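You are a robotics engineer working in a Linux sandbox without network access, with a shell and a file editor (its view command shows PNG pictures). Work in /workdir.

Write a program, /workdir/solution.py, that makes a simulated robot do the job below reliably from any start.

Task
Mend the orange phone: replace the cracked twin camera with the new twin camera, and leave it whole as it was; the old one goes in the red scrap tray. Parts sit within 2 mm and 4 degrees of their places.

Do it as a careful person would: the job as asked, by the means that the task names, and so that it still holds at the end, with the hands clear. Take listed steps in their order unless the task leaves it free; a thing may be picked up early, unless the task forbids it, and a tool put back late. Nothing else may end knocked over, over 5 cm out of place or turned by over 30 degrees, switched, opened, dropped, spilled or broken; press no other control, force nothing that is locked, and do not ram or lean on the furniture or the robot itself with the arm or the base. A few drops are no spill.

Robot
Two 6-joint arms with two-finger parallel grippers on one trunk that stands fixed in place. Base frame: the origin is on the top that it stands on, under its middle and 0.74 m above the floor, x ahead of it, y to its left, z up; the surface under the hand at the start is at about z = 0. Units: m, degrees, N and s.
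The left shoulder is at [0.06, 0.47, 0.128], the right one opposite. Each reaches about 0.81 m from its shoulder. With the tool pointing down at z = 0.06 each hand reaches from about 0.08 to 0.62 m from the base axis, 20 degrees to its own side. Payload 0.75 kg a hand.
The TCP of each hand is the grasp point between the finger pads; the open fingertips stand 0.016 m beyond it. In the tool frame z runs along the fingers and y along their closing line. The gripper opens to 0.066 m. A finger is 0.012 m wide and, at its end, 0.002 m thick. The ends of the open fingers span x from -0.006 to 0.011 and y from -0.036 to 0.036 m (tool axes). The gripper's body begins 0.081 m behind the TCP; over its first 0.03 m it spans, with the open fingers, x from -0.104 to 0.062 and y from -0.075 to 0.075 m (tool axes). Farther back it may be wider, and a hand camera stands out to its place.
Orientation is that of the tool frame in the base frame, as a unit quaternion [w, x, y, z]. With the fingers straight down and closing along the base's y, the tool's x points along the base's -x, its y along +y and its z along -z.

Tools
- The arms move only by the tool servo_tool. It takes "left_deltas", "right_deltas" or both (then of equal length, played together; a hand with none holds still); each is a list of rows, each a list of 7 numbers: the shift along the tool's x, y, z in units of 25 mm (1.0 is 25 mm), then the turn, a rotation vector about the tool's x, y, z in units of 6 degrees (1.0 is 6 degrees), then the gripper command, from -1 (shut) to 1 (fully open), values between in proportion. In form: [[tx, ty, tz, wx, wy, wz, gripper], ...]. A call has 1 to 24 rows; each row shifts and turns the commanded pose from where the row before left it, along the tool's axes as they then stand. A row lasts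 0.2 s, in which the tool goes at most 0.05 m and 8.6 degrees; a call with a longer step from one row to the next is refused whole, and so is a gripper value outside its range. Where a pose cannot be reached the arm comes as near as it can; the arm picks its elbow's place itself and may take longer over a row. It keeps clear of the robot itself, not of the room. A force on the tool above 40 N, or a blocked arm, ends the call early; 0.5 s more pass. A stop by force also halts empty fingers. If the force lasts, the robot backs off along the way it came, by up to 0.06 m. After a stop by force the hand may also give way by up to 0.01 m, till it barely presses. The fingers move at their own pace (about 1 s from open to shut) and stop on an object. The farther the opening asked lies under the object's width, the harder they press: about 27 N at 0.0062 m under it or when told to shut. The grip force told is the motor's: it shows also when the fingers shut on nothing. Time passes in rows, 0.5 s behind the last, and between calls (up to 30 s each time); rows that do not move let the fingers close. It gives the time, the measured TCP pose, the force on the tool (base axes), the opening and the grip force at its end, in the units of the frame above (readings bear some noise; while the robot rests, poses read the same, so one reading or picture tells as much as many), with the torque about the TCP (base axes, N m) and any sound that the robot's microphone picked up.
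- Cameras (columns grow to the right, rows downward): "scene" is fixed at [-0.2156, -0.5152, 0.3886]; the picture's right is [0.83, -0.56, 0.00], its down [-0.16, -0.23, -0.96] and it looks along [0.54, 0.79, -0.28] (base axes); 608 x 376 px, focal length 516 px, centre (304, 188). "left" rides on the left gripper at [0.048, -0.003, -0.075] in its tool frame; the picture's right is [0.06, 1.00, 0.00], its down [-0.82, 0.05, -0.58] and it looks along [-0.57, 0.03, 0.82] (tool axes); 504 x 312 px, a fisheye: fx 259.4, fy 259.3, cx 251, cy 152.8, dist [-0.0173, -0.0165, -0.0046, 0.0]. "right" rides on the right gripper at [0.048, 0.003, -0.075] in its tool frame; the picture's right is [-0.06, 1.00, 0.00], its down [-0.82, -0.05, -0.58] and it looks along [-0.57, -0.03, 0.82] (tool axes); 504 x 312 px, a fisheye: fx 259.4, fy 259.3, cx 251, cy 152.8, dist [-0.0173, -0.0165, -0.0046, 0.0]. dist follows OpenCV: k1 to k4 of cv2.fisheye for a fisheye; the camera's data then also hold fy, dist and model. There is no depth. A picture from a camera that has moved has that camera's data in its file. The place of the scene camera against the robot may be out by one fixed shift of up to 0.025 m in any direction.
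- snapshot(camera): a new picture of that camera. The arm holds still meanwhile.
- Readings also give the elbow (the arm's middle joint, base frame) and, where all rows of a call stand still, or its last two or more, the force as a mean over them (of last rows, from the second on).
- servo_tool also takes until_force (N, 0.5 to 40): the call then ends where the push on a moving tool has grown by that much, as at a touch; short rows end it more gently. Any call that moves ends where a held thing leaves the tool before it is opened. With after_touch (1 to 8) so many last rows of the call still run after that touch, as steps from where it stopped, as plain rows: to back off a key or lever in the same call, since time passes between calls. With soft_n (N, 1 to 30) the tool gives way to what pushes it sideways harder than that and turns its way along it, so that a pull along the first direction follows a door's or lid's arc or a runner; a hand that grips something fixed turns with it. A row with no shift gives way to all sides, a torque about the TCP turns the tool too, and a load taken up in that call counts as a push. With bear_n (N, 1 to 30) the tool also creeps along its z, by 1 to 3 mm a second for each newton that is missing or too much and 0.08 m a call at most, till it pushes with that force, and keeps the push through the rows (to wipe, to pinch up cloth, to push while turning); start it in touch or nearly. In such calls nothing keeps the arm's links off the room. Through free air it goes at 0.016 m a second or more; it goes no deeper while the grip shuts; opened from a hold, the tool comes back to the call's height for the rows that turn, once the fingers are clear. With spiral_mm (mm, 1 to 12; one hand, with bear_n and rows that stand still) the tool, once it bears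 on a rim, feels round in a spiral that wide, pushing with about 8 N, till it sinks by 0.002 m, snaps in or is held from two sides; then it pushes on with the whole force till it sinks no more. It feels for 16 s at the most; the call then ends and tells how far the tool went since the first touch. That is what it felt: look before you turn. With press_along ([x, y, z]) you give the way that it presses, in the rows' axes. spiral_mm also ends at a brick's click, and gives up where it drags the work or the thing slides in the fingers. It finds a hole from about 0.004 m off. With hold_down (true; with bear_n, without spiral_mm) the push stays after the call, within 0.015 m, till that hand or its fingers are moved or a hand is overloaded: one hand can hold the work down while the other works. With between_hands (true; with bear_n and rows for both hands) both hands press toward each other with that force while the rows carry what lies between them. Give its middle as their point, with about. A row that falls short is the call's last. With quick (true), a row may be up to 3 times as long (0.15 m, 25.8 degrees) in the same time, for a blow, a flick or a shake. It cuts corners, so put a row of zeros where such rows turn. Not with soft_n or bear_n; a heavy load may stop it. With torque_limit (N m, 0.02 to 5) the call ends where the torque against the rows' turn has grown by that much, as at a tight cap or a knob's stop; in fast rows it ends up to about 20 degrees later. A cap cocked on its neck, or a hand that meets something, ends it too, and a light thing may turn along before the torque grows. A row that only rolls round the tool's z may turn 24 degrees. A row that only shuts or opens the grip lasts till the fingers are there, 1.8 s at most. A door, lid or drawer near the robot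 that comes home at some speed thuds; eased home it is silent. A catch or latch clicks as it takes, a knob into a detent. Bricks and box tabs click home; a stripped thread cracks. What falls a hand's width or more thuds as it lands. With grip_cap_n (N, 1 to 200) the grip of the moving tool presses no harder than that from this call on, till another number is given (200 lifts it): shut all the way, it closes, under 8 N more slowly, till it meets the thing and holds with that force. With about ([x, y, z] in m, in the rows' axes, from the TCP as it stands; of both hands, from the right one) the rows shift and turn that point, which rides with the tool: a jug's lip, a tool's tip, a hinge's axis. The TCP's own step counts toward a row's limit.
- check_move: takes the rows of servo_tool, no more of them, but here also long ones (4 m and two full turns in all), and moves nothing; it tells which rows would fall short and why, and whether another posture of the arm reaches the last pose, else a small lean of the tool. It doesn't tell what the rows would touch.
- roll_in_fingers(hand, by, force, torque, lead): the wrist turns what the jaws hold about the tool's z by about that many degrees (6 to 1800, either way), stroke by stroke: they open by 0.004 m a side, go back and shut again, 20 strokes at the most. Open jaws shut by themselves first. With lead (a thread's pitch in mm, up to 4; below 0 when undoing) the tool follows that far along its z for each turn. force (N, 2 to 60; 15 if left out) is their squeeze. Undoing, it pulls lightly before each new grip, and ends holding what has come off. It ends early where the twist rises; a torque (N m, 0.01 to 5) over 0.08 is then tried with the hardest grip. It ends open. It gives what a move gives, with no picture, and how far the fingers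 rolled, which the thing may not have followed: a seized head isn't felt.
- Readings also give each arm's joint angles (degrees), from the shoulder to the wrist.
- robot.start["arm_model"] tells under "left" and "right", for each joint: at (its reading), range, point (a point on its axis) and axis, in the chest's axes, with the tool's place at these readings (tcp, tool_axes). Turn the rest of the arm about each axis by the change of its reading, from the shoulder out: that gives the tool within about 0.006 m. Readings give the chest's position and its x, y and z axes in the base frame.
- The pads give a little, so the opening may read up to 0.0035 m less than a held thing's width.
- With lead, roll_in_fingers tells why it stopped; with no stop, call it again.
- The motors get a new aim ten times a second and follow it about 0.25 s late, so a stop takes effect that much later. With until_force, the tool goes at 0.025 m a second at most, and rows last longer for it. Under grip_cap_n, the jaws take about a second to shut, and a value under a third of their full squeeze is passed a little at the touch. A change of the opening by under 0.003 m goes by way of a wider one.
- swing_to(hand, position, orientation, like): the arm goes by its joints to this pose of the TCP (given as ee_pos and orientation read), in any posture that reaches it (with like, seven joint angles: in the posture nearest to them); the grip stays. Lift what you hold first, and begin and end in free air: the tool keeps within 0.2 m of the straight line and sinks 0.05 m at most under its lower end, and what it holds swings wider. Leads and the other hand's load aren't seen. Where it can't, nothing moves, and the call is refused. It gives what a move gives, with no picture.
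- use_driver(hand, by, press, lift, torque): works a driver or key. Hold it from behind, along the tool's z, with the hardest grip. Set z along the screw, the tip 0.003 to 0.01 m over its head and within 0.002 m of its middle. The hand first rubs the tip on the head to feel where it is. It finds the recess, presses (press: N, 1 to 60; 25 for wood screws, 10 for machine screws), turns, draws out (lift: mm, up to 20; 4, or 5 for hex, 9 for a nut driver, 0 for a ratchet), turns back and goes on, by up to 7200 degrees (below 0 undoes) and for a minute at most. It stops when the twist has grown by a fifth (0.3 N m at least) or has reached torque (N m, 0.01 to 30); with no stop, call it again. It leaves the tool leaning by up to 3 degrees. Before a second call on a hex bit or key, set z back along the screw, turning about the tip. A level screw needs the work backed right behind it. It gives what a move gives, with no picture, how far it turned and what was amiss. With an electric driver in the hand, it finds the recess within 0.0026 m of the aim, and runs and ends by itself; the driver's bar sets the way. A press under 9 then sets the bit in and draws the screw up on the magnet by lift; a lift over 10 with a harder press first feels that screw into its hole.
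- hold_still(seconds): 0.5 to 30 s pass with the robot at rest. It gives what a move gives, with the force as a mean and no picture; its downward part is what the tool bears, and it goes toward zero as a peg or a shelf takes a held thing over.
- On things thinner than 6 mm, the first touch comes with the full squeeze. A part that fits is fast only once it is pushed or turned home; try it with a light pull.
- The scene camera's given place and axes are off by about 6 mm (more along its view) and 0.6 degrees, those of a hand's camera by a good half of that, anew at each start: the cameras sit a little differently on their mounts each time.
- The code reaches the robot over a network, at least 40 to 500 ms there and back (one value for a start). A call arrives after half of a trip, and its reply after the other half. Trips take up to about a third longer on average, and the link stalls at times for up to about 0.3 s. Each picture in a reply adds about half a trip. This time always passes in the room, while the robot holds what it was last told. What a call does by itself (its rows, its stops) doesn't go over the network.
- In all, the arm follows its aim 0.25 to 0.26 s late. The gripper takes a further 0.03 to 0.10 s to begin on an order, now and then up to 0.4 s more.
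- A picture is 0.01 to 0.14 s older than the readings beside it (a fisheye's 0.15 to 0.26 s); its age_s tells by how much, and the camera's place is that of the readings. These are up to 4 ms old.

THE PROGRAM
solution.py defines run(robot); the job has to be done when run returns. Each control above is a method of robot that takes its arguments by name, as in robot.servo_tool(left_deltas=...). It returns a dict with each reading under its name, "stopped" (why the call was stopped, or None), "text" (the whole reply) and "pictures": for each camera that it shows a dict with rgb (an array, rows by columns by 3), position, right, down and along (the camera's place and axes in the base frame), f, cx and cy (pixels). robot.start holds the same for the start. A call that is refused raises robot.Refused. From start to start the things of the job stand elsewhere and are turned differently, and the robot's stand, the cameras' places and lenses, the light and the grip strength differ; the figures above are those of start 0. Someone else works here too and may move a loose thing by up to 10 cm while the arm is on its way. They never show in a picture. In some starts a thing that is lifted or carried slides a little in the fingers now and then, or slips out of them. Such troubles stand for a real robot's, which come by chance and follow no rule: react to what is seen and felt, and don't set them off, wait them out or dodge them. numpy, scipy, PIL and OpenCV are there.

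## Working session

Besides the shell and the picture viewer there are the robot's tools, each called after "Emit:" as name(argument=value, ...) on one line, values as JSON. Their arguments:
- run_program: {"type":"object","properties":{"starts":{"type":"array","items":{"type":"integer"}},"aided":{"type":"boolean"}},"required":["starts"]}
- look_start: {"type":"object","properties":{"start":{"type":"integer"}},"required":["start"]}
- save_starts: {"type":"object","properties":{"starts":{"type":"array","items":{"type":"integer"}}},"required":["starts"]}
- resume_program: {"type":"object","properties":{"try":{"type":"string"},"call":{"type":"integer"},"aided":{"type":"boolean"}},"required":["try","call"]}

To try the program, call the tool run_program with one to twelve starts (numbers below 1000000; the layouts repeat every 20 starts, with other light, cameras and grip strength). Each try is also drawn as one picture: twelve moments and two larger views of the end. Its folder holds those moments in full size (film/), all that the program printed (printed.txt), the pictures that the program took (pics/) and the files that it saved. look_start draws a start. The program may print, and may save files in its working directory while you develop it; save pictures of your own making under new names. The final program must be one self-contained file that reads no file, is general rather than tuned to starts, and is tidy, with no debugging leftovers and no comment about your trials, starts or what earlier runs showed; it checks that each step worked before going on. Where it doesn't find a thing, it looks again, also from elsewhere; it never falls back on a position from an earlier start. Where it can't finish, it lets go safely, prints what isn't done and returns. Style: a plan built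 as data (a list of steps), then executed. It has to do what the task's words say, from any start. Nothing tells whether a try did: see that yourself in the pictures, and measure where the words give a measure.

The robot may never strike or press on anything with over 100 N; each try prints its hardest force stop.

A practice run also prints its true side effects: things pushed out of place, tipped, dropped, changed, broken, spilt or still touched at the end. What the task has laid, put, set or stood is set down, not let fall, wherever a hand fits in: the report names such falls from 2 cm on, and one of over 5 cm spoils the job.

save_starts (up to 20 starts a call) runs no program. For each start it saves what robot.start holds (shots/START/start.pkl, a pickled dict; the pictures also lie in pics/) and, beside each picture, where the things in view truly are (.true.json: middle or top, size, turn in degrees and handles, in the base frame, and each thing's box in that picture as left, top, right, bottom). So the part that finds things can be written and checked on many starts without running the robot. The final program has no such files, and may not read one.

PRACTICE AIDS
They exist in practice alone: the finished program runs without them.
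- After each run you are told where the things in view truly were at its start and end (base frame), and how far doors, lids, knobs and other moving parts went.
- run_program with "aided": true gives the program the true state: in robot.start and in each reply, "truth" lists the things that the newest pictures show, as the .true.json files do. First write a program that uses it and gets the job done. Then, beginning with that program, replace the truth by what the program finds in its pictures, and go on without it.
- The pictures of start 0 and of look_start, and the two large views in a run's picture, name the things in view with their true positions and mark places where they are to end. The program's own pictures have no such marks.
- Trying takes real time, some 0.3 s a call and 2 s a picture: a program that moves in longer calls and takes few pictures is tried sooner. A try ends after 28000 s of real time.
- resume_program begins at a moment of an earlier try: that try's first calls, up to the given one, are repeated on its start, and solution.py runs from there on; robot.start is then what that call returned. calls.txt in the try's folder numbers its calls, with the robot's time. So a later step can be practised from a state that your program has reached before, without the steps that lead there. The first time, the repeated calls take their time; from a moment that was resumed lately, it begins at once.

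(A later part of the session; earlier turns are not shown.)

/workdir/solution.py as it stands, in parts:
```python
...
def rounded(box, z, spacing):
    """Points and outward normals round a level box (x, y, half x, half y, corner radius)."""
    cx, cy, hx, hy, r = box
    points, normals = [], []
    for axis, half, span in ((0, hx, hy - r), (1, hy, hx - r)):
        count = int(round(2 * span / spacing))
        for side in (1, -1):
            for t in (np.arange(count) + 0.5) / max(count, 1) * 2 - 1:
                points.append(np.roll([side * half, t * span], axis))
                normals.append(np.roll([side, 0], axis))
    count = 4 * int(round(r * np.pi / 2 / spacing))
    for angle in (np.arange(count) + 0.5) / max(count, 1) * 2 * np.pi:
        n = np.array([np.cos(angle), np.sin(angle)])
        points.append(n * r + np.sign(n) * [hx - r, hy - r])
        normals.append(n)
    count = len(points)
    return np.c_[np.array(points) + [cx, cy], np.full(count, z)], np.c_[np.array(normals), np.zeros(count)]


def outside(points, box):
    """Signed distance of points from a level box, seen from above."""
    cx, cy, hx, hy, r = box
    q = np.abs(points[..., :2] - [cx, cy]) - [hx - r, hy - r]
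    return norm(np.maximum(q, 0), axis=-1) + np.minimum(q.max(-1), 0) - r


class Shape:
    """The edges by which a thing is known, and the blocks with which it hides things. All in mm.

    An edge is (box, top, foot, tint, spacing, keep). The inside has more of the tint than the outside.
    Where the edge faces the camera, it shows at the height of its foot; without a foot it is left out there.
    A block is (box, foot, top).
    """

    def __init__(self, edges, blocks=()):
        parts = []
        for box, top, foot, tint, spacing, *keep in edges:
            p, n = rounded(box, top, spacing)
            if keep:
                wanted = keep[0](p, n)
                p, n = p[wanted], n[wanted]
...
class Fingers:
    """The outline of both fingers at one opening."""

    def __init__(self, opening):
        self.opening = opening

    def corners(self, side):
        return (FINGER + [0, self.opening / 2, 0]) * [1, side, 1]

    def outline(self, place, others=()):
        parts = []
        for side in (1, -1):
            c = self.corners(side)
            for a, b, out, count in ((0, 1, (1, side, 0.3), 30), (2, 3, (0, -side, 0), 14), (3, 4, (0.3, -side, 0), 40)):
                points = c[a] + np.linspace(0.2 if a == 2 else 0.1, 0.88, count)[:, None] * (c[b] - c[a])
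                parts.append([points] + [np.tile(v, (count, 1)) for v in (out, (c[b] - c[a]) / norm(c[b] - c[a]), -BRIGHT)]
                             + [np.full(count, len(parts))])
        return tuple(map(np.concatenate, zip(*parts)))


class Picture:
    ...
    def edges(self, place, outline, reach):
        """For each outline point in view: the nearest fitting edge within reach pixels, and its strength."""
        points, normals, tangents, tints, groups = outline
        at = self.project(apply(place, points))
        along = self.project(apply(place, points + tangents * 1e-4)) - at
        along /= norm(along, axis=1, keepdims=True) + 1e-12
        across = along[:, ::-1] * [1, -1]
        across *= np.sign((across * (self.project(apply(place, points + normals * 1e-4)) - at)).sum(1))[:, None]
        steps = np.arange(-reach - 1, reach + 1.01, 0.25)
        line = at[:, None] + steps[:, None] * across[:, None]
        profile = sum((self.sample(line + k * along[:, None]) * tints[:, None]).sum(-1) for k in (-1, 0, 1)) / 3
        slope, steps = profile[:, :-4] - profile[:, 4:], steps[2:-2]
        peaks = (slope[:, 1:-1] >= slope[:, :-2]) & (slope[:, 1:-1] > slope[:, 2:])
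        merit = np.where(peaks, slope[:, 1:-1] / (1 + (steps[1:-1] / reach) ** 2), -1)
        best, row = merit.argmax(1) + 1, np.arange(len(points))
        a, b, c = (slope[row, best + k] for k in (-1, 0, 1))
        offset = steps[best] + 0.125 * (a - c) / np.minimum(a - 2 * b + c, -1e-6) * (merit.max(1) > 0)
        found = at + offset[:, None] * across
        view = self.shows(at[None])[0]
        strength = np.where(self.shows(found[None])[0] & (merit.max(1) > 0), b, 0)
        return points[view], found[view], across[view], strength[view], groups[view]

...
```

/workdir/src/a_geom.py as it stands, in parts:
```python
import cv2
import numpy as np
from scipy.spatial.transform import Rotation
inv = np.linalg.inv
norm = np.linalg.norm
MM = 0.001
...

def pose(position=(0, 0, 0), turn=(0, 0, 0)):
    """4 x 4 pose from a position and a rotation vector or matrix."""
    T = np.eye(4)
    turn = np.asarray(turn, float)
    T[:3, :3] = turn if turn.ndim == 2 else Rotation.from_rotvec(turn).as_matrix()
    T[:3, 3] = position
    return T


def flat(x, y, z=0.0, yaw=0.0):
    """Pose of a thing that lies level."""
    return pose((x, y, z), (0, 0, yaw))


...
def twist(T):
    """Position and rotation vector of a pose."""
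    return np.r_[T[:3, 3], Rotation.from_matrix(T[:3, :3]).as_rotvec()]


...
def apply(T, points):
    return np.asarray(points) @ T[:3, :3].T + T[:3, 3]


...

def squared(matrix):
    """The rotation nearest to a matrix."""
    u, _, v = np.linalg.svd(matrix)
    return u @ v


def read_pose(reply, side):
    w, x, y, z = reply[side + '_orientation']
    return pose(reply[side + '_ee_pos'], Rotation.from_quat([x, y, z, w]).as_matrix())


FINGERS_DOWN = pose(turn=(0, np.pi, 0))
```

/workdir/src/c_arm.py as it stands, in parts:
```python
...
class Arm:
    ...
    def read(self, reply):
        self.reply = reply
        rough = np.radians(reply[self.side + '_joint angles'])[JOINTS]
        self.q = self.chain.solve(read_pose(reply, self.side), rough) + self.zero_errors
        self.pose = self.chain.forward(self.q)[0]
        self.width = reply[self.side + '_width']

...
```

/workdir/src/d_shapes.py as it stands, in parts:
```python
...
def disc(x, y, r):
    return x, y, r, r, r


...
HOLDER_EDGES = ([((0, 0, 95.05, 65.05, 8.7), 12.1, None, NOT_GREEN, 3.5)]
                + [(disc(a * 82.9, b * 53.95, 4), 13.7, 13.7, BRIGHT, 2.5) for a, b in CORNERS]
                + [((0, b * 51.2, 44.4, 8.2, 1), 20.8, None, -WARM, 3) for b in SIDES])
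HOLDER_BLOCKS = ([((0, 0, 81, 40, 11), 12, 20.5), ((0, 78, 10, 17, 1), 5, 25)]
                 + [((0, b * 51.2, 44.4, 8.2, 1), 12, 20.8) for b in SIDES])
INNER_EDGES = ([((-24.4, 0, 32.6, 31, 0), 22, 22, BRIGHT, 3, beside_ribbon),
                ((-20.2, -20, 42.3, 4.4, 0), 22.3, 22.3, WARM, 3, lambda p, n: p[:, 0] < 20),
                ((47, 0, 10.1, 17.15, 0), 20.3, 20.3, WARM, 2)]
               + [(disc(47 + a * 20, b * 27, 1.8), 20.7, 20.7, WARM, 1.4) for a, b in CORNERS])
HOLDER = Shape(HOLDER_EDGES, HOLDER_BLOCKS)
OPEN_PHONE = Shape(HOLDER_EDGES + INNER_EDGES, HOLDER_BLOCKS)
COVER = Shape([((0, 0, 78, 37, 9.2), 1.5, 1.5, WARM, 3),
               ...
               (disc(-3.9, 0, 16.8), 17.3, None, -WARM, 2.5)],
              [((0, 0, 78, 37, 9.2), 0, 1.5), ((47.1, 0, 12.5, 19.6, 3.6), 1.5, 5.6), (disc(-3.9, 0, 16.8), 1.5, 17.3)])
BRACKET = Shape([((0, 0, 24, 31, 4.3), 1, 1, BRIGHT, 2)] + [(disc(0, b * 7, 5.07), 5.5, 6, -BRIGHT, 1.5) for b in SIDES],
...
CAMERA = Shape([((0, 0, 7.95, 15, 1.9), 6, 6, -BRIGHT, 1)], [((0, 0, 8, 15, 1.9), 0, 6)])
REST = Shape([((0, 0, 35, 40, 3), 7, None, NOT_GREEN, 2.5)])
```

View /workdir/dev/a.png

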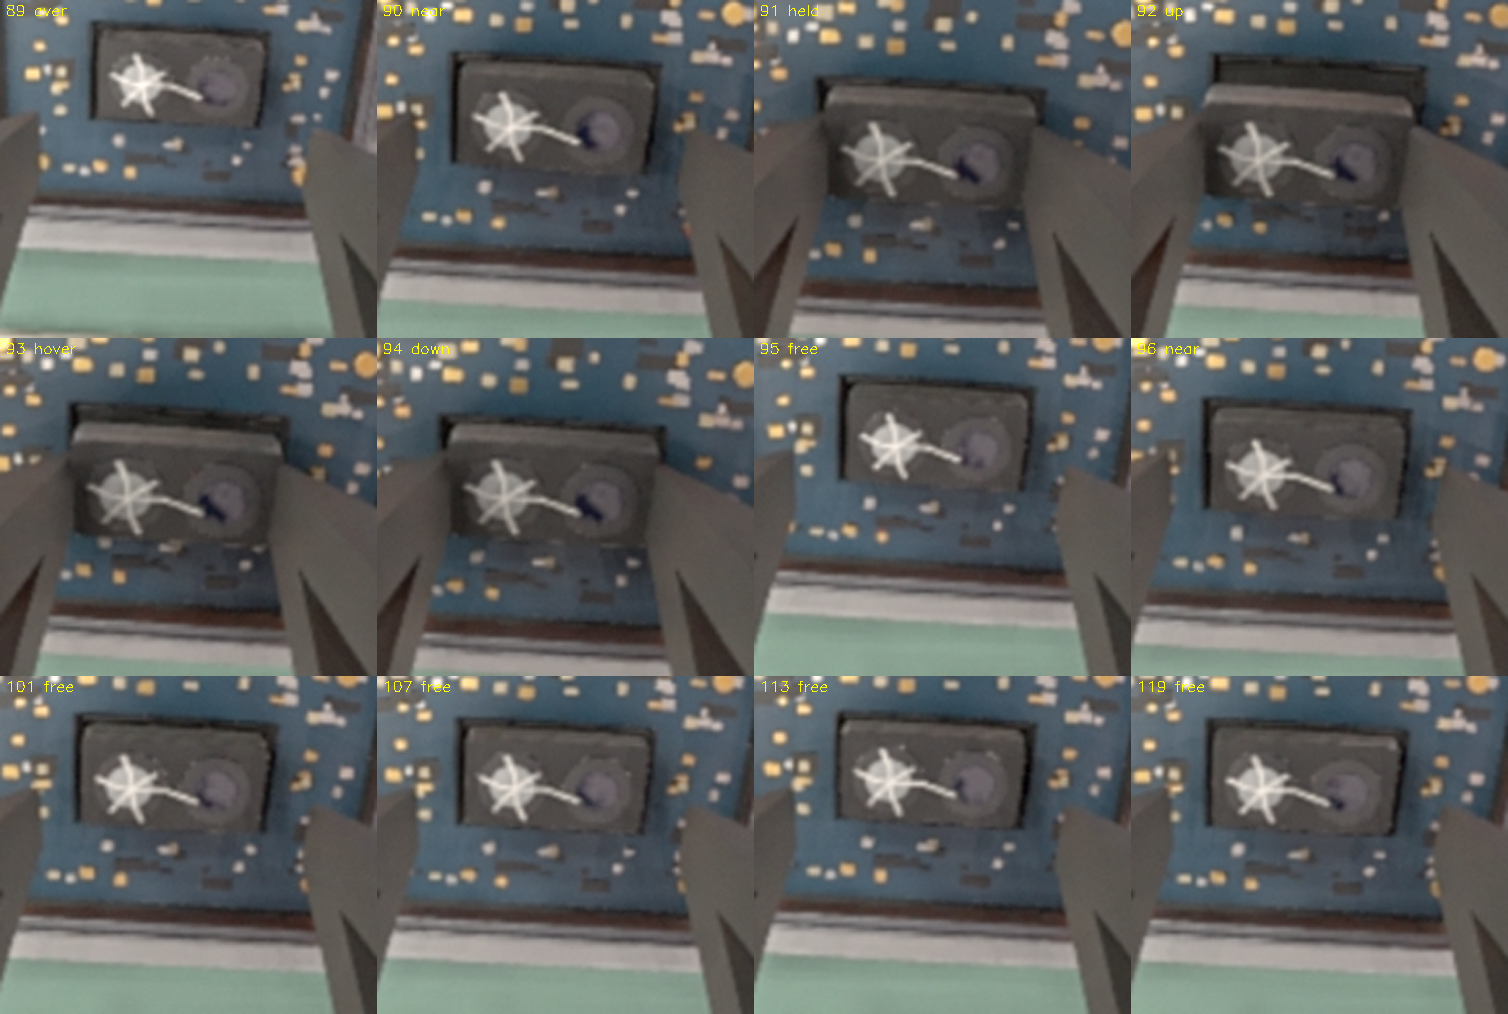

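```bash
cd /workdir; mkdir -p old; cp -r src old/src1; cp dev/h.py old/h1.py
cat > src/b_see.py <<'E'


# ---------------------------------------------------------------- pictures and outlines

BRIGHT = np.array([1, 1, 1]) / 3
WARM = np.array([0.7, 0, -0.7])
RED = np.array([0.7, -0.7, 0])
NOT_GREEN = np.array([1, -2, 1.0])

Fit = namedtuple('Fit', 'place share count spread')


def rounded(box, z, spacing):
    """Points and outward normals round a level box (x, y, half x, half y, corner radius)."""
    cx, cy, hx, hy, r = box
    points, normals = [], []
    for axis, half, span in ((0, hx, hy - r), (1, hy, hx - r)):
        count = int(round(2 * span / spacing))
        for side in (1, -1):
            for t in (np.arange(count) + 0.5) / max(count, 1) * 2 - 1:
                points.append(np.roll([side * half, t * span], axis))
                normals.append(np.roll([side, 0], axis))
    count = 4 * int(round(r * np.pi / 2 / spacing))
    for angle in (np.arange(count) + 0.5) / max(count, 1) * 2 * np.pi:
        n = np.array([np.cos(angle), np.sin(angle)])
        points.append(n * r + np.sign(n) * [hx - r, hy - r])
        normals.append(n)
    count = len(points)
    return np.c_[np.array(points) + [cx, cy], np.full(count, z)], np.c_[np.array(normals), np.zeros(count)]


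def outside(points, box):
    """Signed distance of points from a level box, seen from above."""
    cx, cy, hx, hy, r = box
    q = np.abs(points[..., :2] - [cx, cy]) - [hx - r, hy - r]
    return norm(np.maximum(q, 0), axis=-1) + np.minimum(q.max(-1), 0) - r


class Shape:
    """The edges by which a thing is known, and the blocks with which it hides things. All in mm.

    An edge is (box, top, foot, tints, spacing, keep). Its inside has more of a tint than its outside.
    Where the edge faces the camera, it shows at the height of its foot; without a foot it is left out there.
    A block is (box, foot, top). The shape looks the same after a turn by period.
    """

    def __init__(self, edges, blocks=(), period=np.pi):
        parts = []
        for box, top, foot, tints, spacing, *keep in edges:
            p, n = rounded(box, top, spacing)
            if keep:
                wanted = keep[0](p, n)
                p, n = p[wanted], n[wanted]
            parts.append((p * MM, n, np.full(len(p), np.nan if foot is None else foot * MM),
                          np.broadcast_to(tints, (len(p), 2, 3)), np.full(len(p), len(parts))))
        self.points, self.normals, self.feet, self.tints, self.groups = map(np.concatenate, zip(*parts))
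        self.blocks = [(np.array(box) * MM, foot * MM, top * MM) for box, foot, top in blocks]
        self.radius = norm(self.points[:, :2], axis=1).max()
        self.period = period

    def distance(self, place, points):
        """How far points lie beside the thing, seen from above."""
        return np.min([outside(apply(inv(place), points), box) for box, _, _ in self.blocks], axis=0)

    def hides(self, points, eye, margin):
        hidden = np.zeros(len(points), bool)
        for box, foot, top in self.blocks:
            for z in np.linspace(foot, top, 2 + int((top - foot) / 0.004)):
                share = (z - points[:, 2]) / (eye[2] - points[:, 2])
                crossing = points + share[:, None] * (eye - points)
                hidden |= (top > points[:, 2] + margin) & (share > 0) & (outside(crossing, box) < margin)
        return hidden

    def outline(self, place, eye, others=()):
        """Points, normals, tangents and tints of the edges that are in sight from the eye."""
        own = apply(inv(place), eye)
        points = self.points.copy()
        facing = ((own - points) * self.normals).sum(1) > 0
        points[facing, 2] = self.feet[facing]
        seen = ~np.isnan(points[:, 2]) & ~self.hides(self.points, own, 0.5 * MM)
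        for shape, there in others:
            seen &= ~shape.hides(apply(inv(there) @ place, np.nan_to_num(points)), apply(inv(there), eye), 1.2 * MM)
        normals = self.normals[seen]
        return points[seen], normals, np.cross([0, 0, 1], normals), self.tints[seen]


# Corners of a finger's outline in the tool frame, y from its pad: outer edge (2), tip (2), inner edge.
FINGER = np.array([[14.92, 18.67, -22.75], [7.65, 1.6, 15], [9.5, 0, 15.4], [-2.4, -0.05, 15.45], [-26, 6.5, -49]]) * MM
TIP = np.array([2.6, 0, 15.4]) * MM


class Fingers:
    """The outline of both fingers at one opening."""

    def __init__(self, opening):
        self.opening = opening

    def corners(self, side):
        return (FINGER + [0, self.opening / 2, 0]) * [1, side, 1]

    def outline(self, *_):
        parts = []
        for side in (1, -1):
            c = self.corners(side)
            for a, b, out, count in ((0, 1, (1, side, 0.3), 30), (2, 3, (0, -side, 0), 14), (3, 4, (0.3, -side, 0), 40)):
                edge = c[b] - c[a]
                points = c[a] + np.linspace(0.2 if a == 2 else 0.1, 0.88, count)[:, None] * edge
                parts.append((points, np.tile(out, (count, 1)), np.tile(edge / norm(edge), (count, 1)),
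                              np.broadcast_to(-BRIGHT, (count, 2, 3))))
        return tuple(map(np.concatenate, zip(*parts)))


class Picture:
    """A picture of the hand's fisheye camera, taken from the given pose."""

    DIRECTIONS = 24

    def __init__(self, data, camera):
        self.camera = camera
        self.focal = np.array([data['f'], data['fy']])
        self.centre = np.array([data['cx'], data['cy']])
        self.bend = np.r_[np.array(data['dist'])[::-1], 1]
        self.rgb = cv2.GaussianBlur(np.float32(data['rgb']), (0, 0), 0.7)
        lit = np.uint8(data['rgb'].max(-1) > 5)
        self.rgb *= 130 / np.percentile(self.rgb.mean(-1)[lit > 0], 75)
        lit = cv2.morphologyEx(lit, cv2.MORPH_CLOSE, np.ones((15, 15), np.uint8))
        self.clear = cv2.erode(lit, np.ones((7, 7), np.uint8), borderValue=0)

    def project(self, place, points):
        points = apply(inv(self.camera) @ place, points)
        r = np.hypot(points[..., 0], points[..., 1]) + 1e-12
        angle = np.minimum(np.arctan2(r, points[..., 2]), 1.35)
        return self.centre + self.focal * points[..., :2] * (angle * np.polyval(self.bend, angle ** 2) / r)[..., None]

    def mask_fingers(self, tool, opening):
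        for side in (1, -1):
            c = Fingers(opening).corners(side)
            wing = [0, side * 0.08, 0]
            ring = np.array([c[0] + wing + [0.01, 0, 0], c[0], c[1], c[3], c[4] + (c[4] - c[3]) * 0.15,
                             c[4] + wing + [0, 0, -0.03]])
            line = np.vstack([np.linspace(a, b, 12) for a, b in zip(ring, np.roll(ring, -1, 0))])
            polygon = np.int32(np.round(self.project(tool, line)))
            cv2.fillPoly(self.clear, [polygon], 0)
            cv2.polylines(self.clear, [polygon], True, 0, 5)

    def sample(self, pixels):
        return cv2.remap(self.rgb, np.float32(pixels), None, cv2.INTER_CUBIC)

    def shows(self, pixels):
        return cv2.remap(self.clear, np.float32(pixels), None, cv2.INTER_NEAREST) > 0

    def edges(self, place, outline, reach):
        """For each outline point in view: the nearest fitting edge within reach pixels, and its strength."""
        points, normals, tangents, tints = outline
        at = self.project(place, points)
        along = self.project(place, points + tangents * 1e-4) - at
        along /= norm(along, axis=1, keepdims=True) + 1e-12
        across = along[:, ::-1] * [1, -1]
        across *= np.sign((across * (self.project(place, points + normals * 1e-4) - at)).sum(1))[:, None]
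        steps = np.arange(-reach - 1, reach + 1.01, 0.25)
        line = at[:, None] + steps[:, None] * across[:, None]
        profile = sum(self.sample(line + k * along[:, None]) for k in (-1, 0, 1)) @ tints.transpose(0, 2, 1) / 3
        slope, steps = (profile[:, :-4] - profile[:, 4:]).max(-1), steps[2:-2]
        peaks = (slope[:, 1:-1] >= slope[:, :-2]) & (slope[:, 1:-1] > slope[:, 2:])
        merit = np.where(peaks, slope[:, 1:-1] / (1 + (steps[1:-1] / reach) ** 2), -1)
        best, row = merit.argmax(1) + 1, np.arange(len(points))
        a, b, c = (slope[row, best + k] for k in (-1, 0, 1))
        offset = steps[best] + 0.125 * (a - c) / np.minimum(a - 2 * b + c, -1e-6) * (merit.max(1) > 0)
        found = at + offset[:, None] * across
        view = self.shows(at[None])[0]
        strength = np.where(self.shows(found[None])[0] & (merit.max(1) > 0), b, 0)
        return points[view], found[view], across[view], strength[view]

    def fit(self, shape, prior, doubt, reach, others=()):
        """Fit a shape to edges within reach pixels. doubt is how far it may lie from the prior, in its own axes."""
        place, pull = prior, np.diag(1 / np.array(doubt) ** 2)
        for reach in [reach] + [r for r in (14, 10, 6, 4, 2.5) if r < reach] + [2]:
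            outline = shape.outline(place, self.camera[:3, 3], others)
            if len(outline[0]) < 8 or self.shows(self.project(place, outline[0])[None]).sum() < 8:
                return Fit(prior, 0.0, 0, inv(pull))
            points, found, across, strength = self.edges(place, outline, reach)
            trust = np.clip((strength - 2) / 6, 0, 1)
            moves = np.array([points + d for d in np.eye(3) * 1e-5] + [points + np.cross(d, points) for d in np.eye(3) * 1e-5])
            for width in (reach / 2, reach / 4, reach / 6, reach / 6):
                at = self.project(place, points)
                miss = ((at - found) * across).sum(1)
                slopes = ((self.project(place, moves) - at) * across).sum(2) / 1e-5
                weighted = slopes * trust / (1 + (miss / width) ** 2) ** 2 / 0.6 ** 2
                spread = inv(weighted @ slopes.T + pull)
                step = -spread @ (weighted @ miss + pull @ twist(inv(prior) @ place))
                place = place @ pose(step[:3], step[3:])
        good = (np.abs(miss) < 0.8) & (strength > 3.5)
        return Fit(place, good.mean(), int(good.sum()), spread)

    def candidates(self, shape, centre, radius, count=6):
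        """The level places within radius of a point at which the picture looks most like the shape."""
        step = max(shape.radius / 30, norm(centre - self.camera[:3, 3]) / 200, radius / 130)
        rim, inner = int(shape.radius / step) + 2, int(radius / step) + 1
        size = 2 * inner + 1
        grid = level_grid(centre, inner + rim, step)
        answers = [self.edge_maps(grid + [0, 0, shape.points[k, 2]], shape.tints[k])
                   for k in np.unique(shape.groups, return_index=True)[1]]
        best, best_yaw = np.zeros((2, size, size), np.float32)
        for yaw in np.arange(0, shape.period, 1.5 * step / shape.radius):
            turn = flat(0, 0, 0, yaw)
            normals = apply(turn, shape.normals)
            ways = np.round(np.arctan2(normals[:, 1], normals[:, 0]) / (2 * np.pi) * self.DIRECTIONS).astype(int)
            cells = np.round(apply(turn, shape.points) / step).astype(int) + rim
            score = sum(answers[group][way % self.DIRECTIONS][i:i + size, j:j + size]
                        for group, way, (i, j, _) in zip(shape.groups[::2], ways[::2], cells[::2]))
            best_yaw[score > best] = yaw
            best = np.maximum(best, score)
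        peaks = np.argwhere(best == cv2.dilate(best, np.ones((9, 9), np.uint8)))
        peaks = peaks[np.argsort(-best[tuple(peaks.T)])[:count]]
        return [flat(*grid[i + rim, j + rim], best_yaw[i, j]) for i, j in peaks]

    def edge_maps(self, grid, tints):
        """For each direction of an outward normal: how well each point of a level grid suits such an edge."""
        pixels = self.project(np.eye(4), grid)
        image, seen = np.float32(self.sample(pixels) @ tints.T), self.shows(pixels)
        gx, gy = (cv2.Sobel(image, cv2.CV_32F, k, 1 - k) / 8 for k in (0, 1))
        size, maps = np.hypot(gx, gy) + 1e-6, []
        for angle in np.arange(self.DIRECTIONS) * 2 * np.pi / self.DIRECTIONS:
            agreement = np.clip(-(gx * np.cos(angle) + gy * np.sin(angle)) / size, 0, 1) ** 8
            answer = np.where(seen, (agreement * size / (size + 4)).max(-1), 0.2)
            maps.append(cv2.blur(cv2.dilate(np.float32(answer), np.ones((3, 3), np.uint8)), (3, 3)))
        return maps
E
python3 - <<'E'
s=open('src/a_geom.py').read()
s=s.replace("import cv2\n","from collections import namedtuple\n\nimport cv2\n")
s=s.replace("def squared(matrix):",'''def level_grid(centre, count, step):
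    """Points of a level square grid, count steps each way from its centre."""
    i, j = np.mgrid[-count:count + 1, -count:count + 1] * step
    return centre + np.stack([i, j, 0 * i], -1)


def squared(matrix):''')
s=s.replace("FINGERS_DOWN = pose",'''def doubt(sideways, height, tilt, yaw):
    """Six tolerances from four, given in mm and degrees."""
    return np.r_[np.array([sideways, sideways, height]) * MM, np.radians([tilt, tilt, yaw])]


FINGERS_DOWN = pose''')
open('src/a_geom.py','w').write(s)
s=open('src/d_shapes.py').read()
s=s.replace("OPEN_PHONE = Shape(HOLDER_EDGES + INNER_EDGES, HOLDER_BLOCKS)","OPEN_PHONE = Shape(HOLDER_EDGES + INNER_EDGES, HOLDER_BLOCKS, 2 * np.pi)")
s=s.replace("(disc(-3.9, 0, 16.8), 1.5, 17.3)])","(disc(-3.9, 0, 16.8), 1.5, 17.3)],\n              2 * np.pi)")
s=s.replace("REST = Shape([((0, 0, 35, 40, 3), 7, None, NOT_GREEN, 2.5)])","REST = Shape([((0, 0, 35, 40, 3), 7, 0, NOT_GREEN, 2.5)], [((0, 0, 35, 40, 3), 0, 7)])\nTRAY = Shape([((0, 0, 42.5, 55, 8), 22, None, RED, 3)], [((0, 0, 42.5, 55, 8), 0, 22)])")
s=s.replace("HOLDER_BLOCKS = ([((0, 0, 81, 40, 11), 12, 20.5)","HOLDER_BLOCKS = ([((0, 0, 95, 65, 8.7), 0, 12), ((0, 0, 81, 40, 11), 12, 20.5)")
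open('src/d_shapes.py','w').write(s)
E
cat > dev/h.py <<'E'
import pickle,glob,sys,os,json,time
for _f in ('a_geom','b_see','c_arm','d_shapes','e_job'):
    if os.path.exists(f'/workdir/src/{_f}.py'): exec(open(f'/workdir/src/{_f}.py').read())
np.set_printoptions(precision=2, suppress=True, linewidth=200)
def campose(d): return pose(d['position'],squared(np.array([d['right'],d['down'],d['along']]).T))
def tw(T): t=twist(T); return np.r_[t[:3]*1000,np.degrees(t[3:])]
def six(t): return np.r_[t[:3] * 1000, np.degrees(t[3:])]
def draw(P,items,sc=2,crop=None,gamma=0.8,text=''):
    im=np.uint8(255*np.clip(P.rgb[...,::-1]/230,0,1)**gamma)
    im[P.clear==0]=im[P.clear==0]//2+[40,0,0]
    im=cv2.resize(im,None,fx=sc,fy=sc,interpolation=cv2.INTER_CUBIC)
    for shape,place,*o in items:
        ol=shape.outline(place,P.camera[:3,3],*o)
        if not len(ol[0]): continue
        p,f,a,s=P.edges(place,ol,2); at=P.project(place,p); good=(np.abs(((at-f)*a).sum(1))<.8)&(s>3.5)
        for u,k in zip(at,good): cv2.circle(im,tuple(np.round(((u+.5)*sc-.5)*8).astype(int)),8,(0,255,0) if k else (0,0,255),-1,cv2.LINE_AA,3)
    if crop is not None: im=im[int(crop[1]*sc):int(crop[3]*sc),int(crop[0]*sc):int(crop[2]*sc)].copy()
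    cv2.putText(im,text,(5,15),0,0.5,(0,255,255),1)
    return im
def sheet(ims,cols,path='/workdir/dev/a.png'):
    ims=list(ims)
    while len(ims)%cols: ims.append(np.zeros_like(ims[0]))
    cv2.imwrite(path,np.vstack([np.hstack(ims[i:i+cols]) for i in range(0,len(ims),cols)]))
def ortho(P,place,c,half,z,res,grid=0.005,gamma=0.6):
    xs=np.arange(half[0],-half[0],-res)+c[0]; ys=np.arange(half[1],-half[1],-res)+c[1]
    X,Y=np.meshgrid(xs,ys,indexing='ij'); Q=np.stack([X,Y,np.full_like(X,z)],-1)
    im=P.sample(P.project(place,Q)); im=np.uint8(255*np.clip(im[...,::-1]/230,0,1)**gamma).copy()
    if grid:
        for gx in np.arange(-int(half[0]/grid),int(half[0]/grid)+1)*grid:
            for gy in np.arange(-int(half[1]/grid),int(half[1]/grid)+1)*grid:
                cv2.circle(im,(int(round((half[1]-gy)/res)),int(round((half[0]-gx)/res))),1 if abs(gx)+abs(gy)>1e-9 else 3,(0,255,255),-1)
    return im
def load(run):
    return pickle.load(open((glob.glob(f'/workdir/runs/{run}/log.pkl') or glob.glob(f'/workdir/runs/{run}*/log.pkl'))[0],'rb'))
def pic(e,mask=True):
    P=Picture(e['d'],e['pose']@inv(e['tool']))
    if mask: P.mask_fingers(e['pose'],e['width'])
    return P
E
cat > dev/s1.py <<'E'
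from h import *
for s in (1,2,6,7,9,10,12,15):
    L=load(f'008_start{s}')
    if s==1: print(L.keys(),L['pics'][0].keys())
    T={t['name']:t for t in L['start']['truth']}
    for i in range(3):
        e=L['pics'][i]; P=pic(e); out=[]
        for name,sh,k in (('holder',HOLDER,'orange phone cover'),('tray',TRAY,'red scrap tray'),('rest',REST,'camera rest')):
            t=time.time(); C=P.candidates(sh,np.array([.3,.15,0]),.3); t1=time.time()-t
            F=[P.fit(sh,c,doubt(10,10,3,5),10) for c in C]
            d=[norm(f.place[:2,3]-T[k]['centre'][:2]) for f in F]; j=int(np.argmin(d))
            oth=max((f.share,f.count) for f,dd in zip(F,d) if dd>.04)
            out.append('%s #%d d%3.0f %.2f/%3d | %.2f/%3d t%.1f/%.1f'%(name,j,d[j]*1000,F[j].share,F[j].count,*oth,t1,time.time()-t))
        print(s,i,'   '.join(out))
E
python3 dev/s1.py
```

```text
dict_keys(['pics', 'calls', 'start']) dict_keys(['d', 'tag', 'width', 'truth', 'pose', 'q'])Traceback (most recent call last):
  File "/workdir/dev/s1.py", line 7, in <module>
    e=L['pics'][i]; P=pic(e); out=[]
                      ~~~^^^
  File "/workdir/dev/h.py", line 36, in pic
    P=Picture(e['d'],e['pose']@inv(e['tool']))
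                                   ~^^^^^^^^
KeyError: 'tool'
```

```bash
cd /workdir; cat >> src/b_see.py <<'E'


def camera_mount(reply, side):
    """The camera's pose in the tool frame, put right by how the open fingers show in its picture, and how well they fit."""
    data = reply['pictures'][side]
    given = pose(data['position'], squared(np.array([data['right'], data['down'], data['along']]).T))
    picture = Picture(data, inv(read_pose(reply, side)) @ given)
    fingers = Fingers(reply[side + '_width'])
    fits = [picture.fit(fingers, pose(shift), doubt(4, 4, 0.35, 0.35), 14)
            for shift in np.vstack([np.zeros(3), np.eye(3), -np.eye(3)]) * 5 * MM]
    best = max(fits, key=lambda fit: fit.share)
    best = picture.fit(fingers, pose(best.place[:3, 3]), doubt(4, 4, 0.35, 0.35), 4)
    return inv(best.place) @ picture.camera, best.share
E
cat > dev/s0.py <<'E'
from h import *
for s in range(20):
    st=pickle.load(open(f'shots/{s}/start.pkl','rb')); d=st['pictures']['left']
    t=time.time(); M,sh=camera_mount(st,'left'); print(s,'%.2f'%sh,tw(inv(read_pose(st,'left'))@campose(d)@inv(M)),st['left_width'],'%.1f'%(time.time()-t))
E
python3 dev/s0.py
sed -i "s/    T={t\['name'\]:t for t in L\['start'\]\['truth'\]}/    T={t['name']:t for t in L['start']['truth']}; M=camera_mount(L['start'],'left')[0]\n    for e in L['pics']: e['tool']=inv(M)/" dev/s1.py; python3 dev/s1.py
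```

```text
0 0.96 [ 0.09 -1.57 -1.13  0.34 -0.22  0.66] 0.0658 0.1
1 0.99 [ 4.58  0.16 -5.46 -0.08 -0.14 -0.05] 0.0659 0.1
2 0.97 [ 1.15 -0.66 -2.56  0.32  0.02  0.14] 0.0663 0.1
3 0.99 [-3.26  0.85  7.85  0.22 -0.1   0.24] 0.0661 0.1
4 0.98 [ 1.01  4.1   6.08  0.37 -0.27  0.1 ] 0.0659 0.1
5 0.98 [-5.89 -0.06  5.52  0.19 -0.27 -0.14] 0.0661 0.1
6 0.99 [ 1.64 -1.36  0.95  0.21 -0.46 -0.06] 0.066 0.1
7 0.98 [ 2.76  3.89 -0.05 -0.07  0.01  0.59] 0.0661 0.1
8 0.98 [-1.67  0.75  0.64  0.04  0.07  0.45] 0.0661 0.1
9 0.95 [-2.6  -2.64  0.94  0.34  0.03  0.11] 0.066 0.1
10 0.96 [-2.49 -3.64  5.41  0.49 -0.03  0.08] 0.0661 0.1
11 0.98 [-0.33  1.04  5.18  0.47  0.05  0.31] 0.0661 0.1
12 0.98 [-3.   -1.87  3.85  0.45 -0.49  0.25] 0.0661 0.1
13 0.96 [ 3.8  -0.93  0.36 -0.04 -0.19  0.21] 0.0662 0.1
14 0.96 [ 6.57  4.04 -5.06  0.39  0.   -0.05] 0.0659 0.1
15 1.00 [ 1.63 -4.97  3.21 -0.25  0.15  0.41] 0.0661 0.1
16 0.99 [-4.43 -1.96  5.68  0.62 -0.09  0.28] 0.0662 0.1
17 0.99 [ 0.35 -3.51  2.58  0.34  0.03 -0.12] 0.0661 0.1
18 0.95 [ 1.71  1.11  1.4   0.02 -0.26  0.02] 0.066 0.1
19 0.98 [ 6.91 -0.79 -3.63 -0.05 -0.16  0.17] 0.066 0.1
dict_keys(['pics', 'calls', 'start']) dict_keys(['d', 'tag', 'width', 'truth', 'pose', 'q'])
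1 0 holder #0 d 10 0.91/172 | 0.54/ 55 t0.7/0.8   tray #0 d  8 1.00/ 63 | 0.79/ 37 t0.2/0.3   rest #1 d135 0.69/ 83 | 0.78/ 94 t0.2/0.3
1 1 holder #0 d 16 0.70/ 77 | 0.53/ 31 t0.7/0.8   tray #1 d 18 1.00/ 14 | 1.00/ 22 t0.2/0.3   rest #0 d  7 0.99/ 86 | 0.84/ 49 t0.2/0.3
1 2 holder #0 d 43 0.71/106 | 0.71/106 t0.7/0.8   tray #4 d129 0.43/ 20 | 0.92/ 58 t0.2/0.3   rest #0 d 17 1.00/120 | 0.71/ 85 t0.2/0.3
2 0 holder #0 d  5 0.93/167 | 0.40/ 53 t0.7/0.8   tray #0 d 22 1.00/ 63 | 0.87/ 55 t0.2/0.3   rest #0 d 10 1.00/120 | 0.82/ 98 t0.2/0.3
2 1 holder #0 d 11 0.85/111 | 0.40/ 67 t0.7/0.8   tray #1 d160 0.67/ 18 | 0.89/ 39 t0.3/0.3   rest #0 d 15 1.00/120 | 0.85/ 34 t0.2/0.3
2 2 holder #0 d 23 0.95/198 | 0.47/ 17 t0.7/0.8   tray #3 d177 0.44/ 28 | 0.92/ 58 t0.3/0.3   rest #0 d 30 0.95/114 | 0.71/ 85 t0.2/0.3
6 0 holder #0 d  6 0.94/234 | 0.48/ 45 t0.7/0.8   tray #0 d  2 1.00/ 64 | 0.84/ 54 t0.2/0.3   rest #0 d108 0.75/ 90 | 0.75/ 90 t0.2/0.3
6 1 holder #0 d  8 0.88/229 | 0.81/ 39 t0.7/0.8   tray #3 d  2 1.00/ 12 | 1.00/ 22 t0.2/0.3   rest #0 d 12 0.97/ 76 | 0.68/ 82 t0.2/0.3
6 2 holder #0 d 14 0.92/233 | 0.64/ 70 t0.7/0.8   tray #2 d 11 1.00/ 31 | 1.00/ 28 t0.2/0.3   rest #0 d 19 0.87/ 79 | 0.71/ 69 t0.2/0.3
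7 0 holder #0 d 16 0.87/ 93 | 0.34/ 20 t0.7/0.9   tray #0 d182 0.60/ 12 | 0.80/ 51 t0.2/0.3   rest #4 d 24 1.00/ 28 | 0.89/ 77 t0.2/0.3
7 1 holder #0 d 11 0.95/185 | 0.55/ 52 t0.7/0.8   tray #0 d 19 1.00/ 94 | 0.80/ 75 t0.2/0.3   rest #0 d 23 1.00/120 | 0.85/102 t0.2/0.3
7 2 holder #0 d  8 0.91/135 | 0.50/ 54 t0.7/0.8   tray #2 d  9 1.00/ 10 | 0.85/ 33 t0.2/0.3   rest #0 d 23 1.00/ 77 | 0.80/ 41 t0.2/0.3
9 0 holder #0 d  5 0.87/181 | 0.44/ 52 t0.7/0.8   tray #0 d  6 1.00/ 63 | 0.86/ 55 t0.2/0.3   rest #4 d141 0.62/ 74 | 0.73/ 88 t0.2/0.3
9 1 holder #0 d  6 0.90/105 | 0.75/ 40 t0.6/0.8   tray #1 d 16 1.00/ 13 | 0.96/ 47 t0.2/0.3   rest #0 d  6 1.00/ 93 | 1.00/ 61 t0.2/0.3
9 2 holder #0 d 22 0.79/157 | 0.52/ 42 t0.7/0.8   tray #2 d160 0.41/ 26 | 0.90/ 57 t0.2/0.3   rest #0 d  5 1.00/120 | 0.76/ 91 t0.2/0.3Traceback (most recent call last):
  File "/workdir/dev/s1.py", line 12, in <module>
    d=[norm(f.place[:2,3]-T[k]['centre'][:2]) for f in F]; j=int(np.argmin(d))
                          ~^^^
KeyError: 'red scrap tray'
```

```bash
cd /workdir; cat > dev/s2.py <<'E'
from h import *
ims=[]
for s in (1,2,6,7,9,10,12,15):
    L=load(f'008_start{s}'); M=camera_mount(L['start'],'left')[0]
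    for e in L['pics']: e['tool']=inv(M)
    e=L['pics'][0 if s not in (7,10,12,15) else 1]; ims.append(draw(pic(e),[],1,text=str(s)))
    e=L['pics'][12]; ims.append(draw(pic(e),[],1,text=str(s)))
sheet(ims,4)
E
python3 dev/s2.py
```

```text
(no output)
```

View /workdir/dev/a.png

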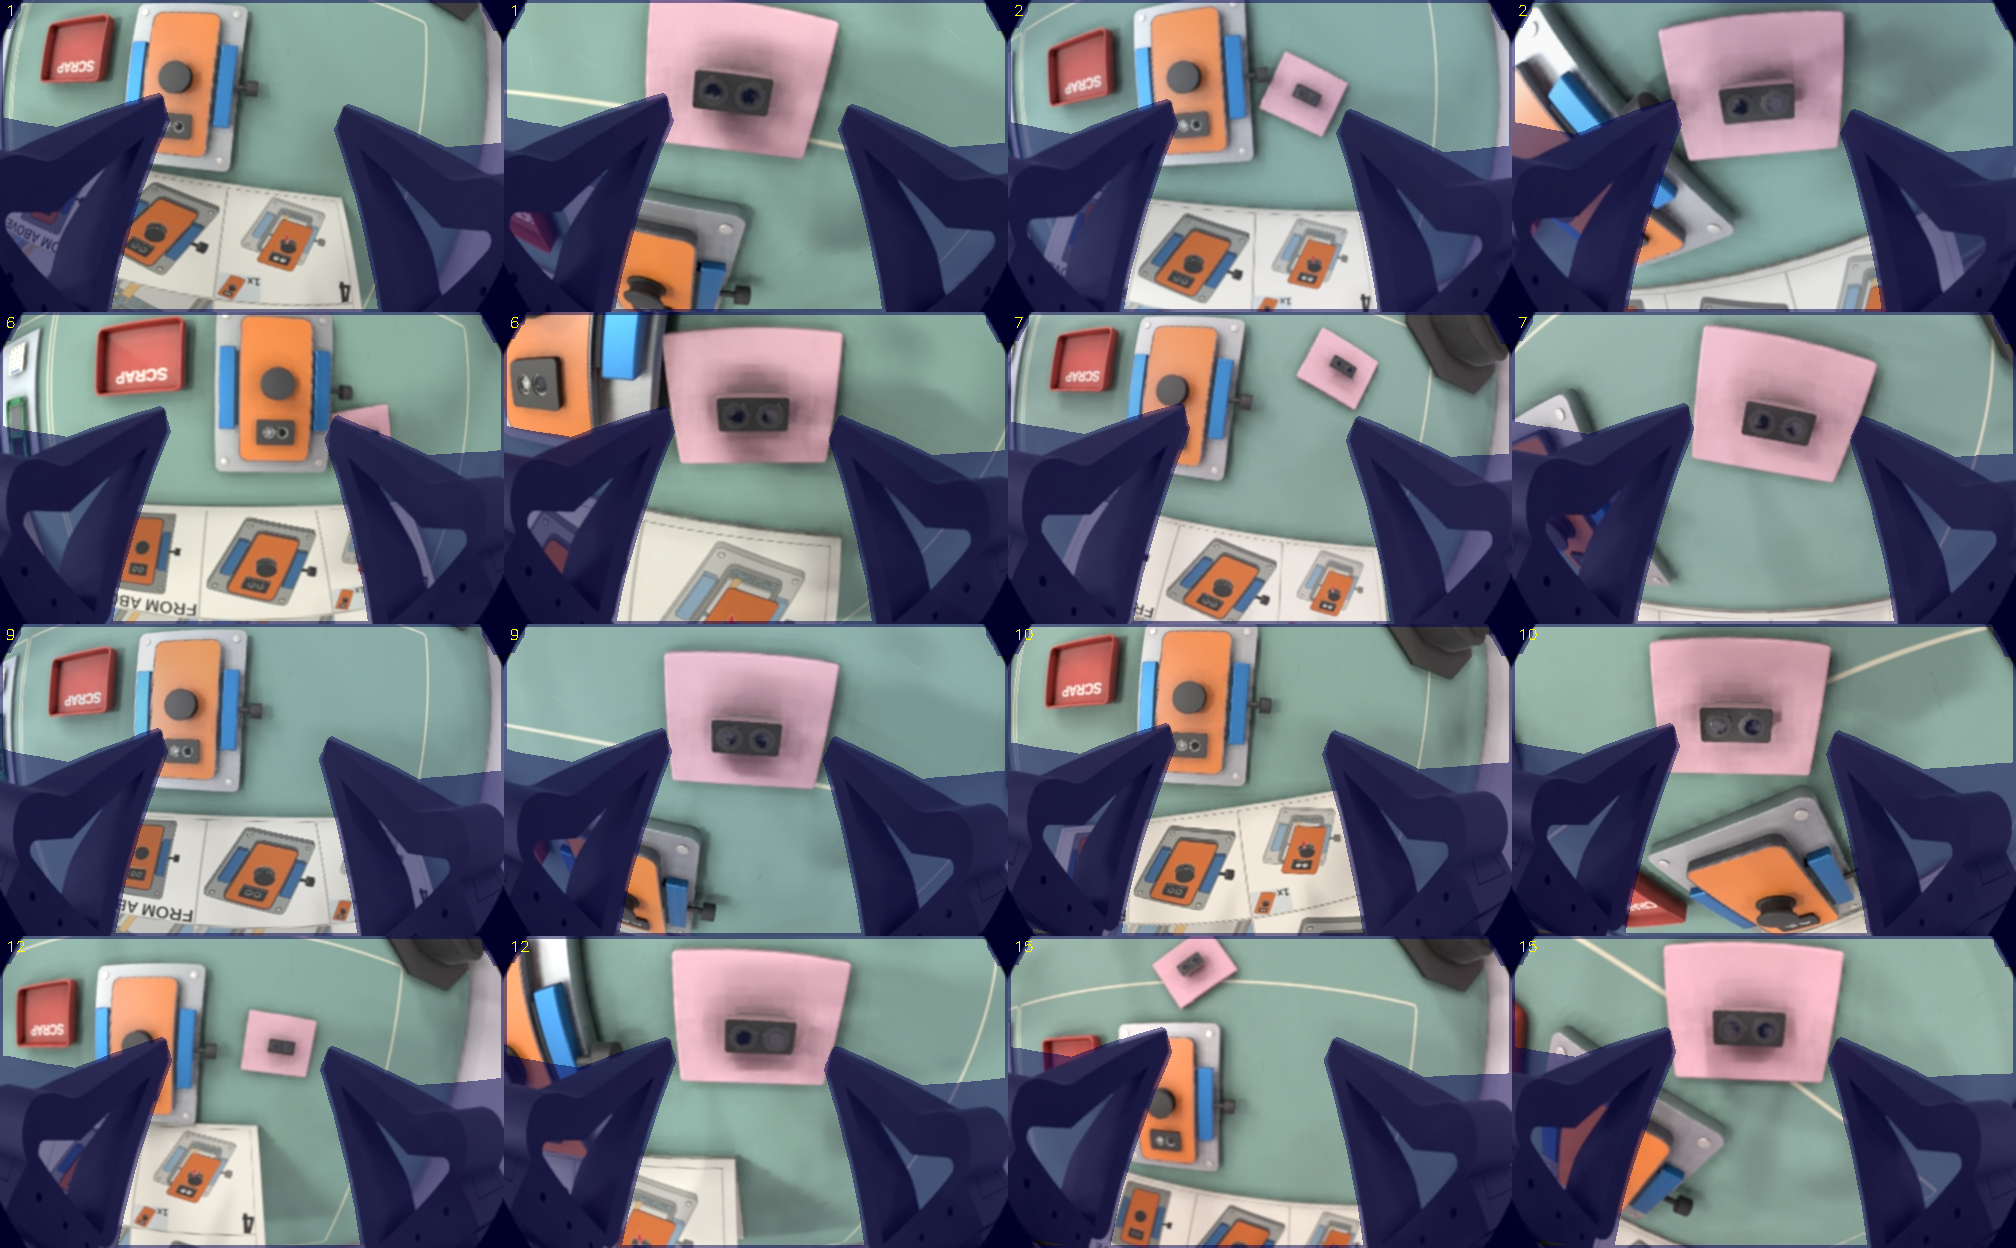

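```bash
cd /workdir; cat > dev/s3.py <<'E'
from h import *
def col(P,place,box,z):
    g=np.stack(np.meshgrid(np.linspace(-box[2],box[2],9)+box[0],np.linspace(-box[3],box[3],9)+box[1],[z]),-1)[:,:,0]*MM
    px=P.project(place,g); s=P.shows(px)
    if s.sum()<5: return np.zeros(3)
    c=np.median(P.sample(px)[s],0); return np.r_[np.log(c[[0,2]]/c[1]),c.mean()]
for s in (1,2,6,7,9,10,12,15):
    L=load(f'008_start{s}'); M=camera_mount(L['start'],'left')[0]
    for e in L['pics']: e['tool']=inv(M)
    T={t['name']:t for e in L['pics'] for t in e['truth']}
    out=[]
    for name,sh,k,i,box,z in (('tray',TRAY,'red scrap tray',4,(0,0,33,45),4),('rest',REST,'camera rest',12,(0,0,30,35),7),('holder',HOLDER,'orange phone cover',4,(0,0,70,30),24),('cam',CAMERA,'new twin camera',12,(0,0,6,13),6)):
        P=pic(L['pics'][i]); C=P.candidates(sh,np.r_[T[k]['centre'][:2],.015*(name=='cam')],.03,2); f=max([P.fit(sh,c,doubt(10,10,3,5),10) for c in C],key=lambda f:f.count)
        out.append('%s %.2f %s'%(name,f.share,col(P,f.place,box,z)))
        if name=='holder':
            H=f.place; out.append('mat %s'%col(P,H,(0,-90,60,10),0)); g=P.fit(TRAY,H@flat(-.04,-.155),doubt(5,5,1,2),6); tr=tw(inv(H)@g.place)
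    print(s,*out,tr)
L=load('007'); 
for i,e in enumerate(L['pics']): print(i,e['tag'],end='; ')
E
python3 dev/s3.py
```

```text
1 tray 0.99 [  0.73  -0.08 110.66] rest 1.00 [  0.3    0.08 149.84] holder 0.99 [  0.67  -0.72 105.87] mat [ -0.27  -0.08 105.04] cam 0.98 [ 0.01  0.04 36.96] [ -40. -155.    0.   -0.    0.    0.]
2 tray 1.00 [  0.7   -0.03 107.53] rest 1.00 [  0.28   0.15 143.44] holder 0.97 [  0.64  -0.64 112.56] mat [-0.27 -0.04 92.83] cam 1.00 [-0.    0.07 45.94] [ -39.92 -155.15    0.      0.09   -0.06   -0.05]
6 tray 1.00 [  0.73  -0.1  119.73] rest 0.98 [  0.3    0.06 134.85] holder 0.96 [  0.7   -0.75 107.25] mat [-0.24 -0.11 99.57] cam 1.00 [ 0.04  0.06 34.71] [ -39.86 -155.53   -0.48    0.04   -0.16    0.02]
7 tray 1.00 [  0.81  -0.06 103.18] rest 0.99 [  0.31   0.1  158.71] holder 0.98 [  0.68  -0.66 109.94] mat [ -0.24  -0.06 113.77] cam 1.00 [ 0.07  0.08 40.76] [ -40. -155.    0.    0.    0.   -0.]
9 tray 1.00 [  0.71  -0.03 110.18] rest 0.98 [  0.28   0.12 145.52] holder 0.98 [  0.65  -0.68 110.9 ] mat [ -0.26  -0.05 103.66] cam 1.00 [ 0.01  0.12 40.84] [ -40.06 -155.14    0.46   -0.05   -0.04   -0.04]
10 tray 1.00 [  0.77  -0.09 114.06] rest 0.99 [  0.32   0.08 146.47] holder 0.99 [  0.7   -0.72 115.08] mat [-0.23 -0.09 96.62] cam 1.00 [ 0.05  0.   50.42] [ -40. -155.    0.    0.    0.   -0.]
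12 tray 1.00 [  0.78  -0.07 111.33] rest 0.98 [  0.31   0.1  157.63] holder 0.78 [  0.69  -0.74 107.56] mat [-0.25 -0.07 95.03] cam 1.00 [ 0.04  0.06 39.51] [ -40. -155.   -0.   -0.   -0.    0.]
15 tray 1.00 [  0.9   -0.09 104.37] rest 1.00 [  0.35   0.08 167.35] holder 0.97 [  0.77  -0.79 114.23] mat [-0.21 -0.08 96.98] cam 1.00 [ 0.09  0.06 41.76] [ -39.96 -155.01    0.26   -0.17    0.02   -0.04]
0 survey; 1 survey2; 2 cover over; 3 cover near; 4 cover round; 5 cover held; 6 cover up 8; 7 cover up 30; 8 cover down; 9 cover open; 10 cover left; 11 bracket; 12 bracket over; 13 bracket near; 14 bracket round; 15 bracket held; 16 bracket up 8; 17 bracket up 30; 18 bracket down; 19 bracket open; 20 bracket left; 21 parked; 22 parked; 23 parked; 24 inside; 25 inside; 26 inside; 27 inside; 28 inside; 29 old over; 30 old near; 31 old round; 32 old held; 33 old up 8; 34 old up 30; 35 tray; 36 pocket; 37 pocket; 38 pocket; 39 pocket; 40 pocket; 41 pocket; 42 pocket; 43 new; 44 new; 45 new; 46 new; 
```

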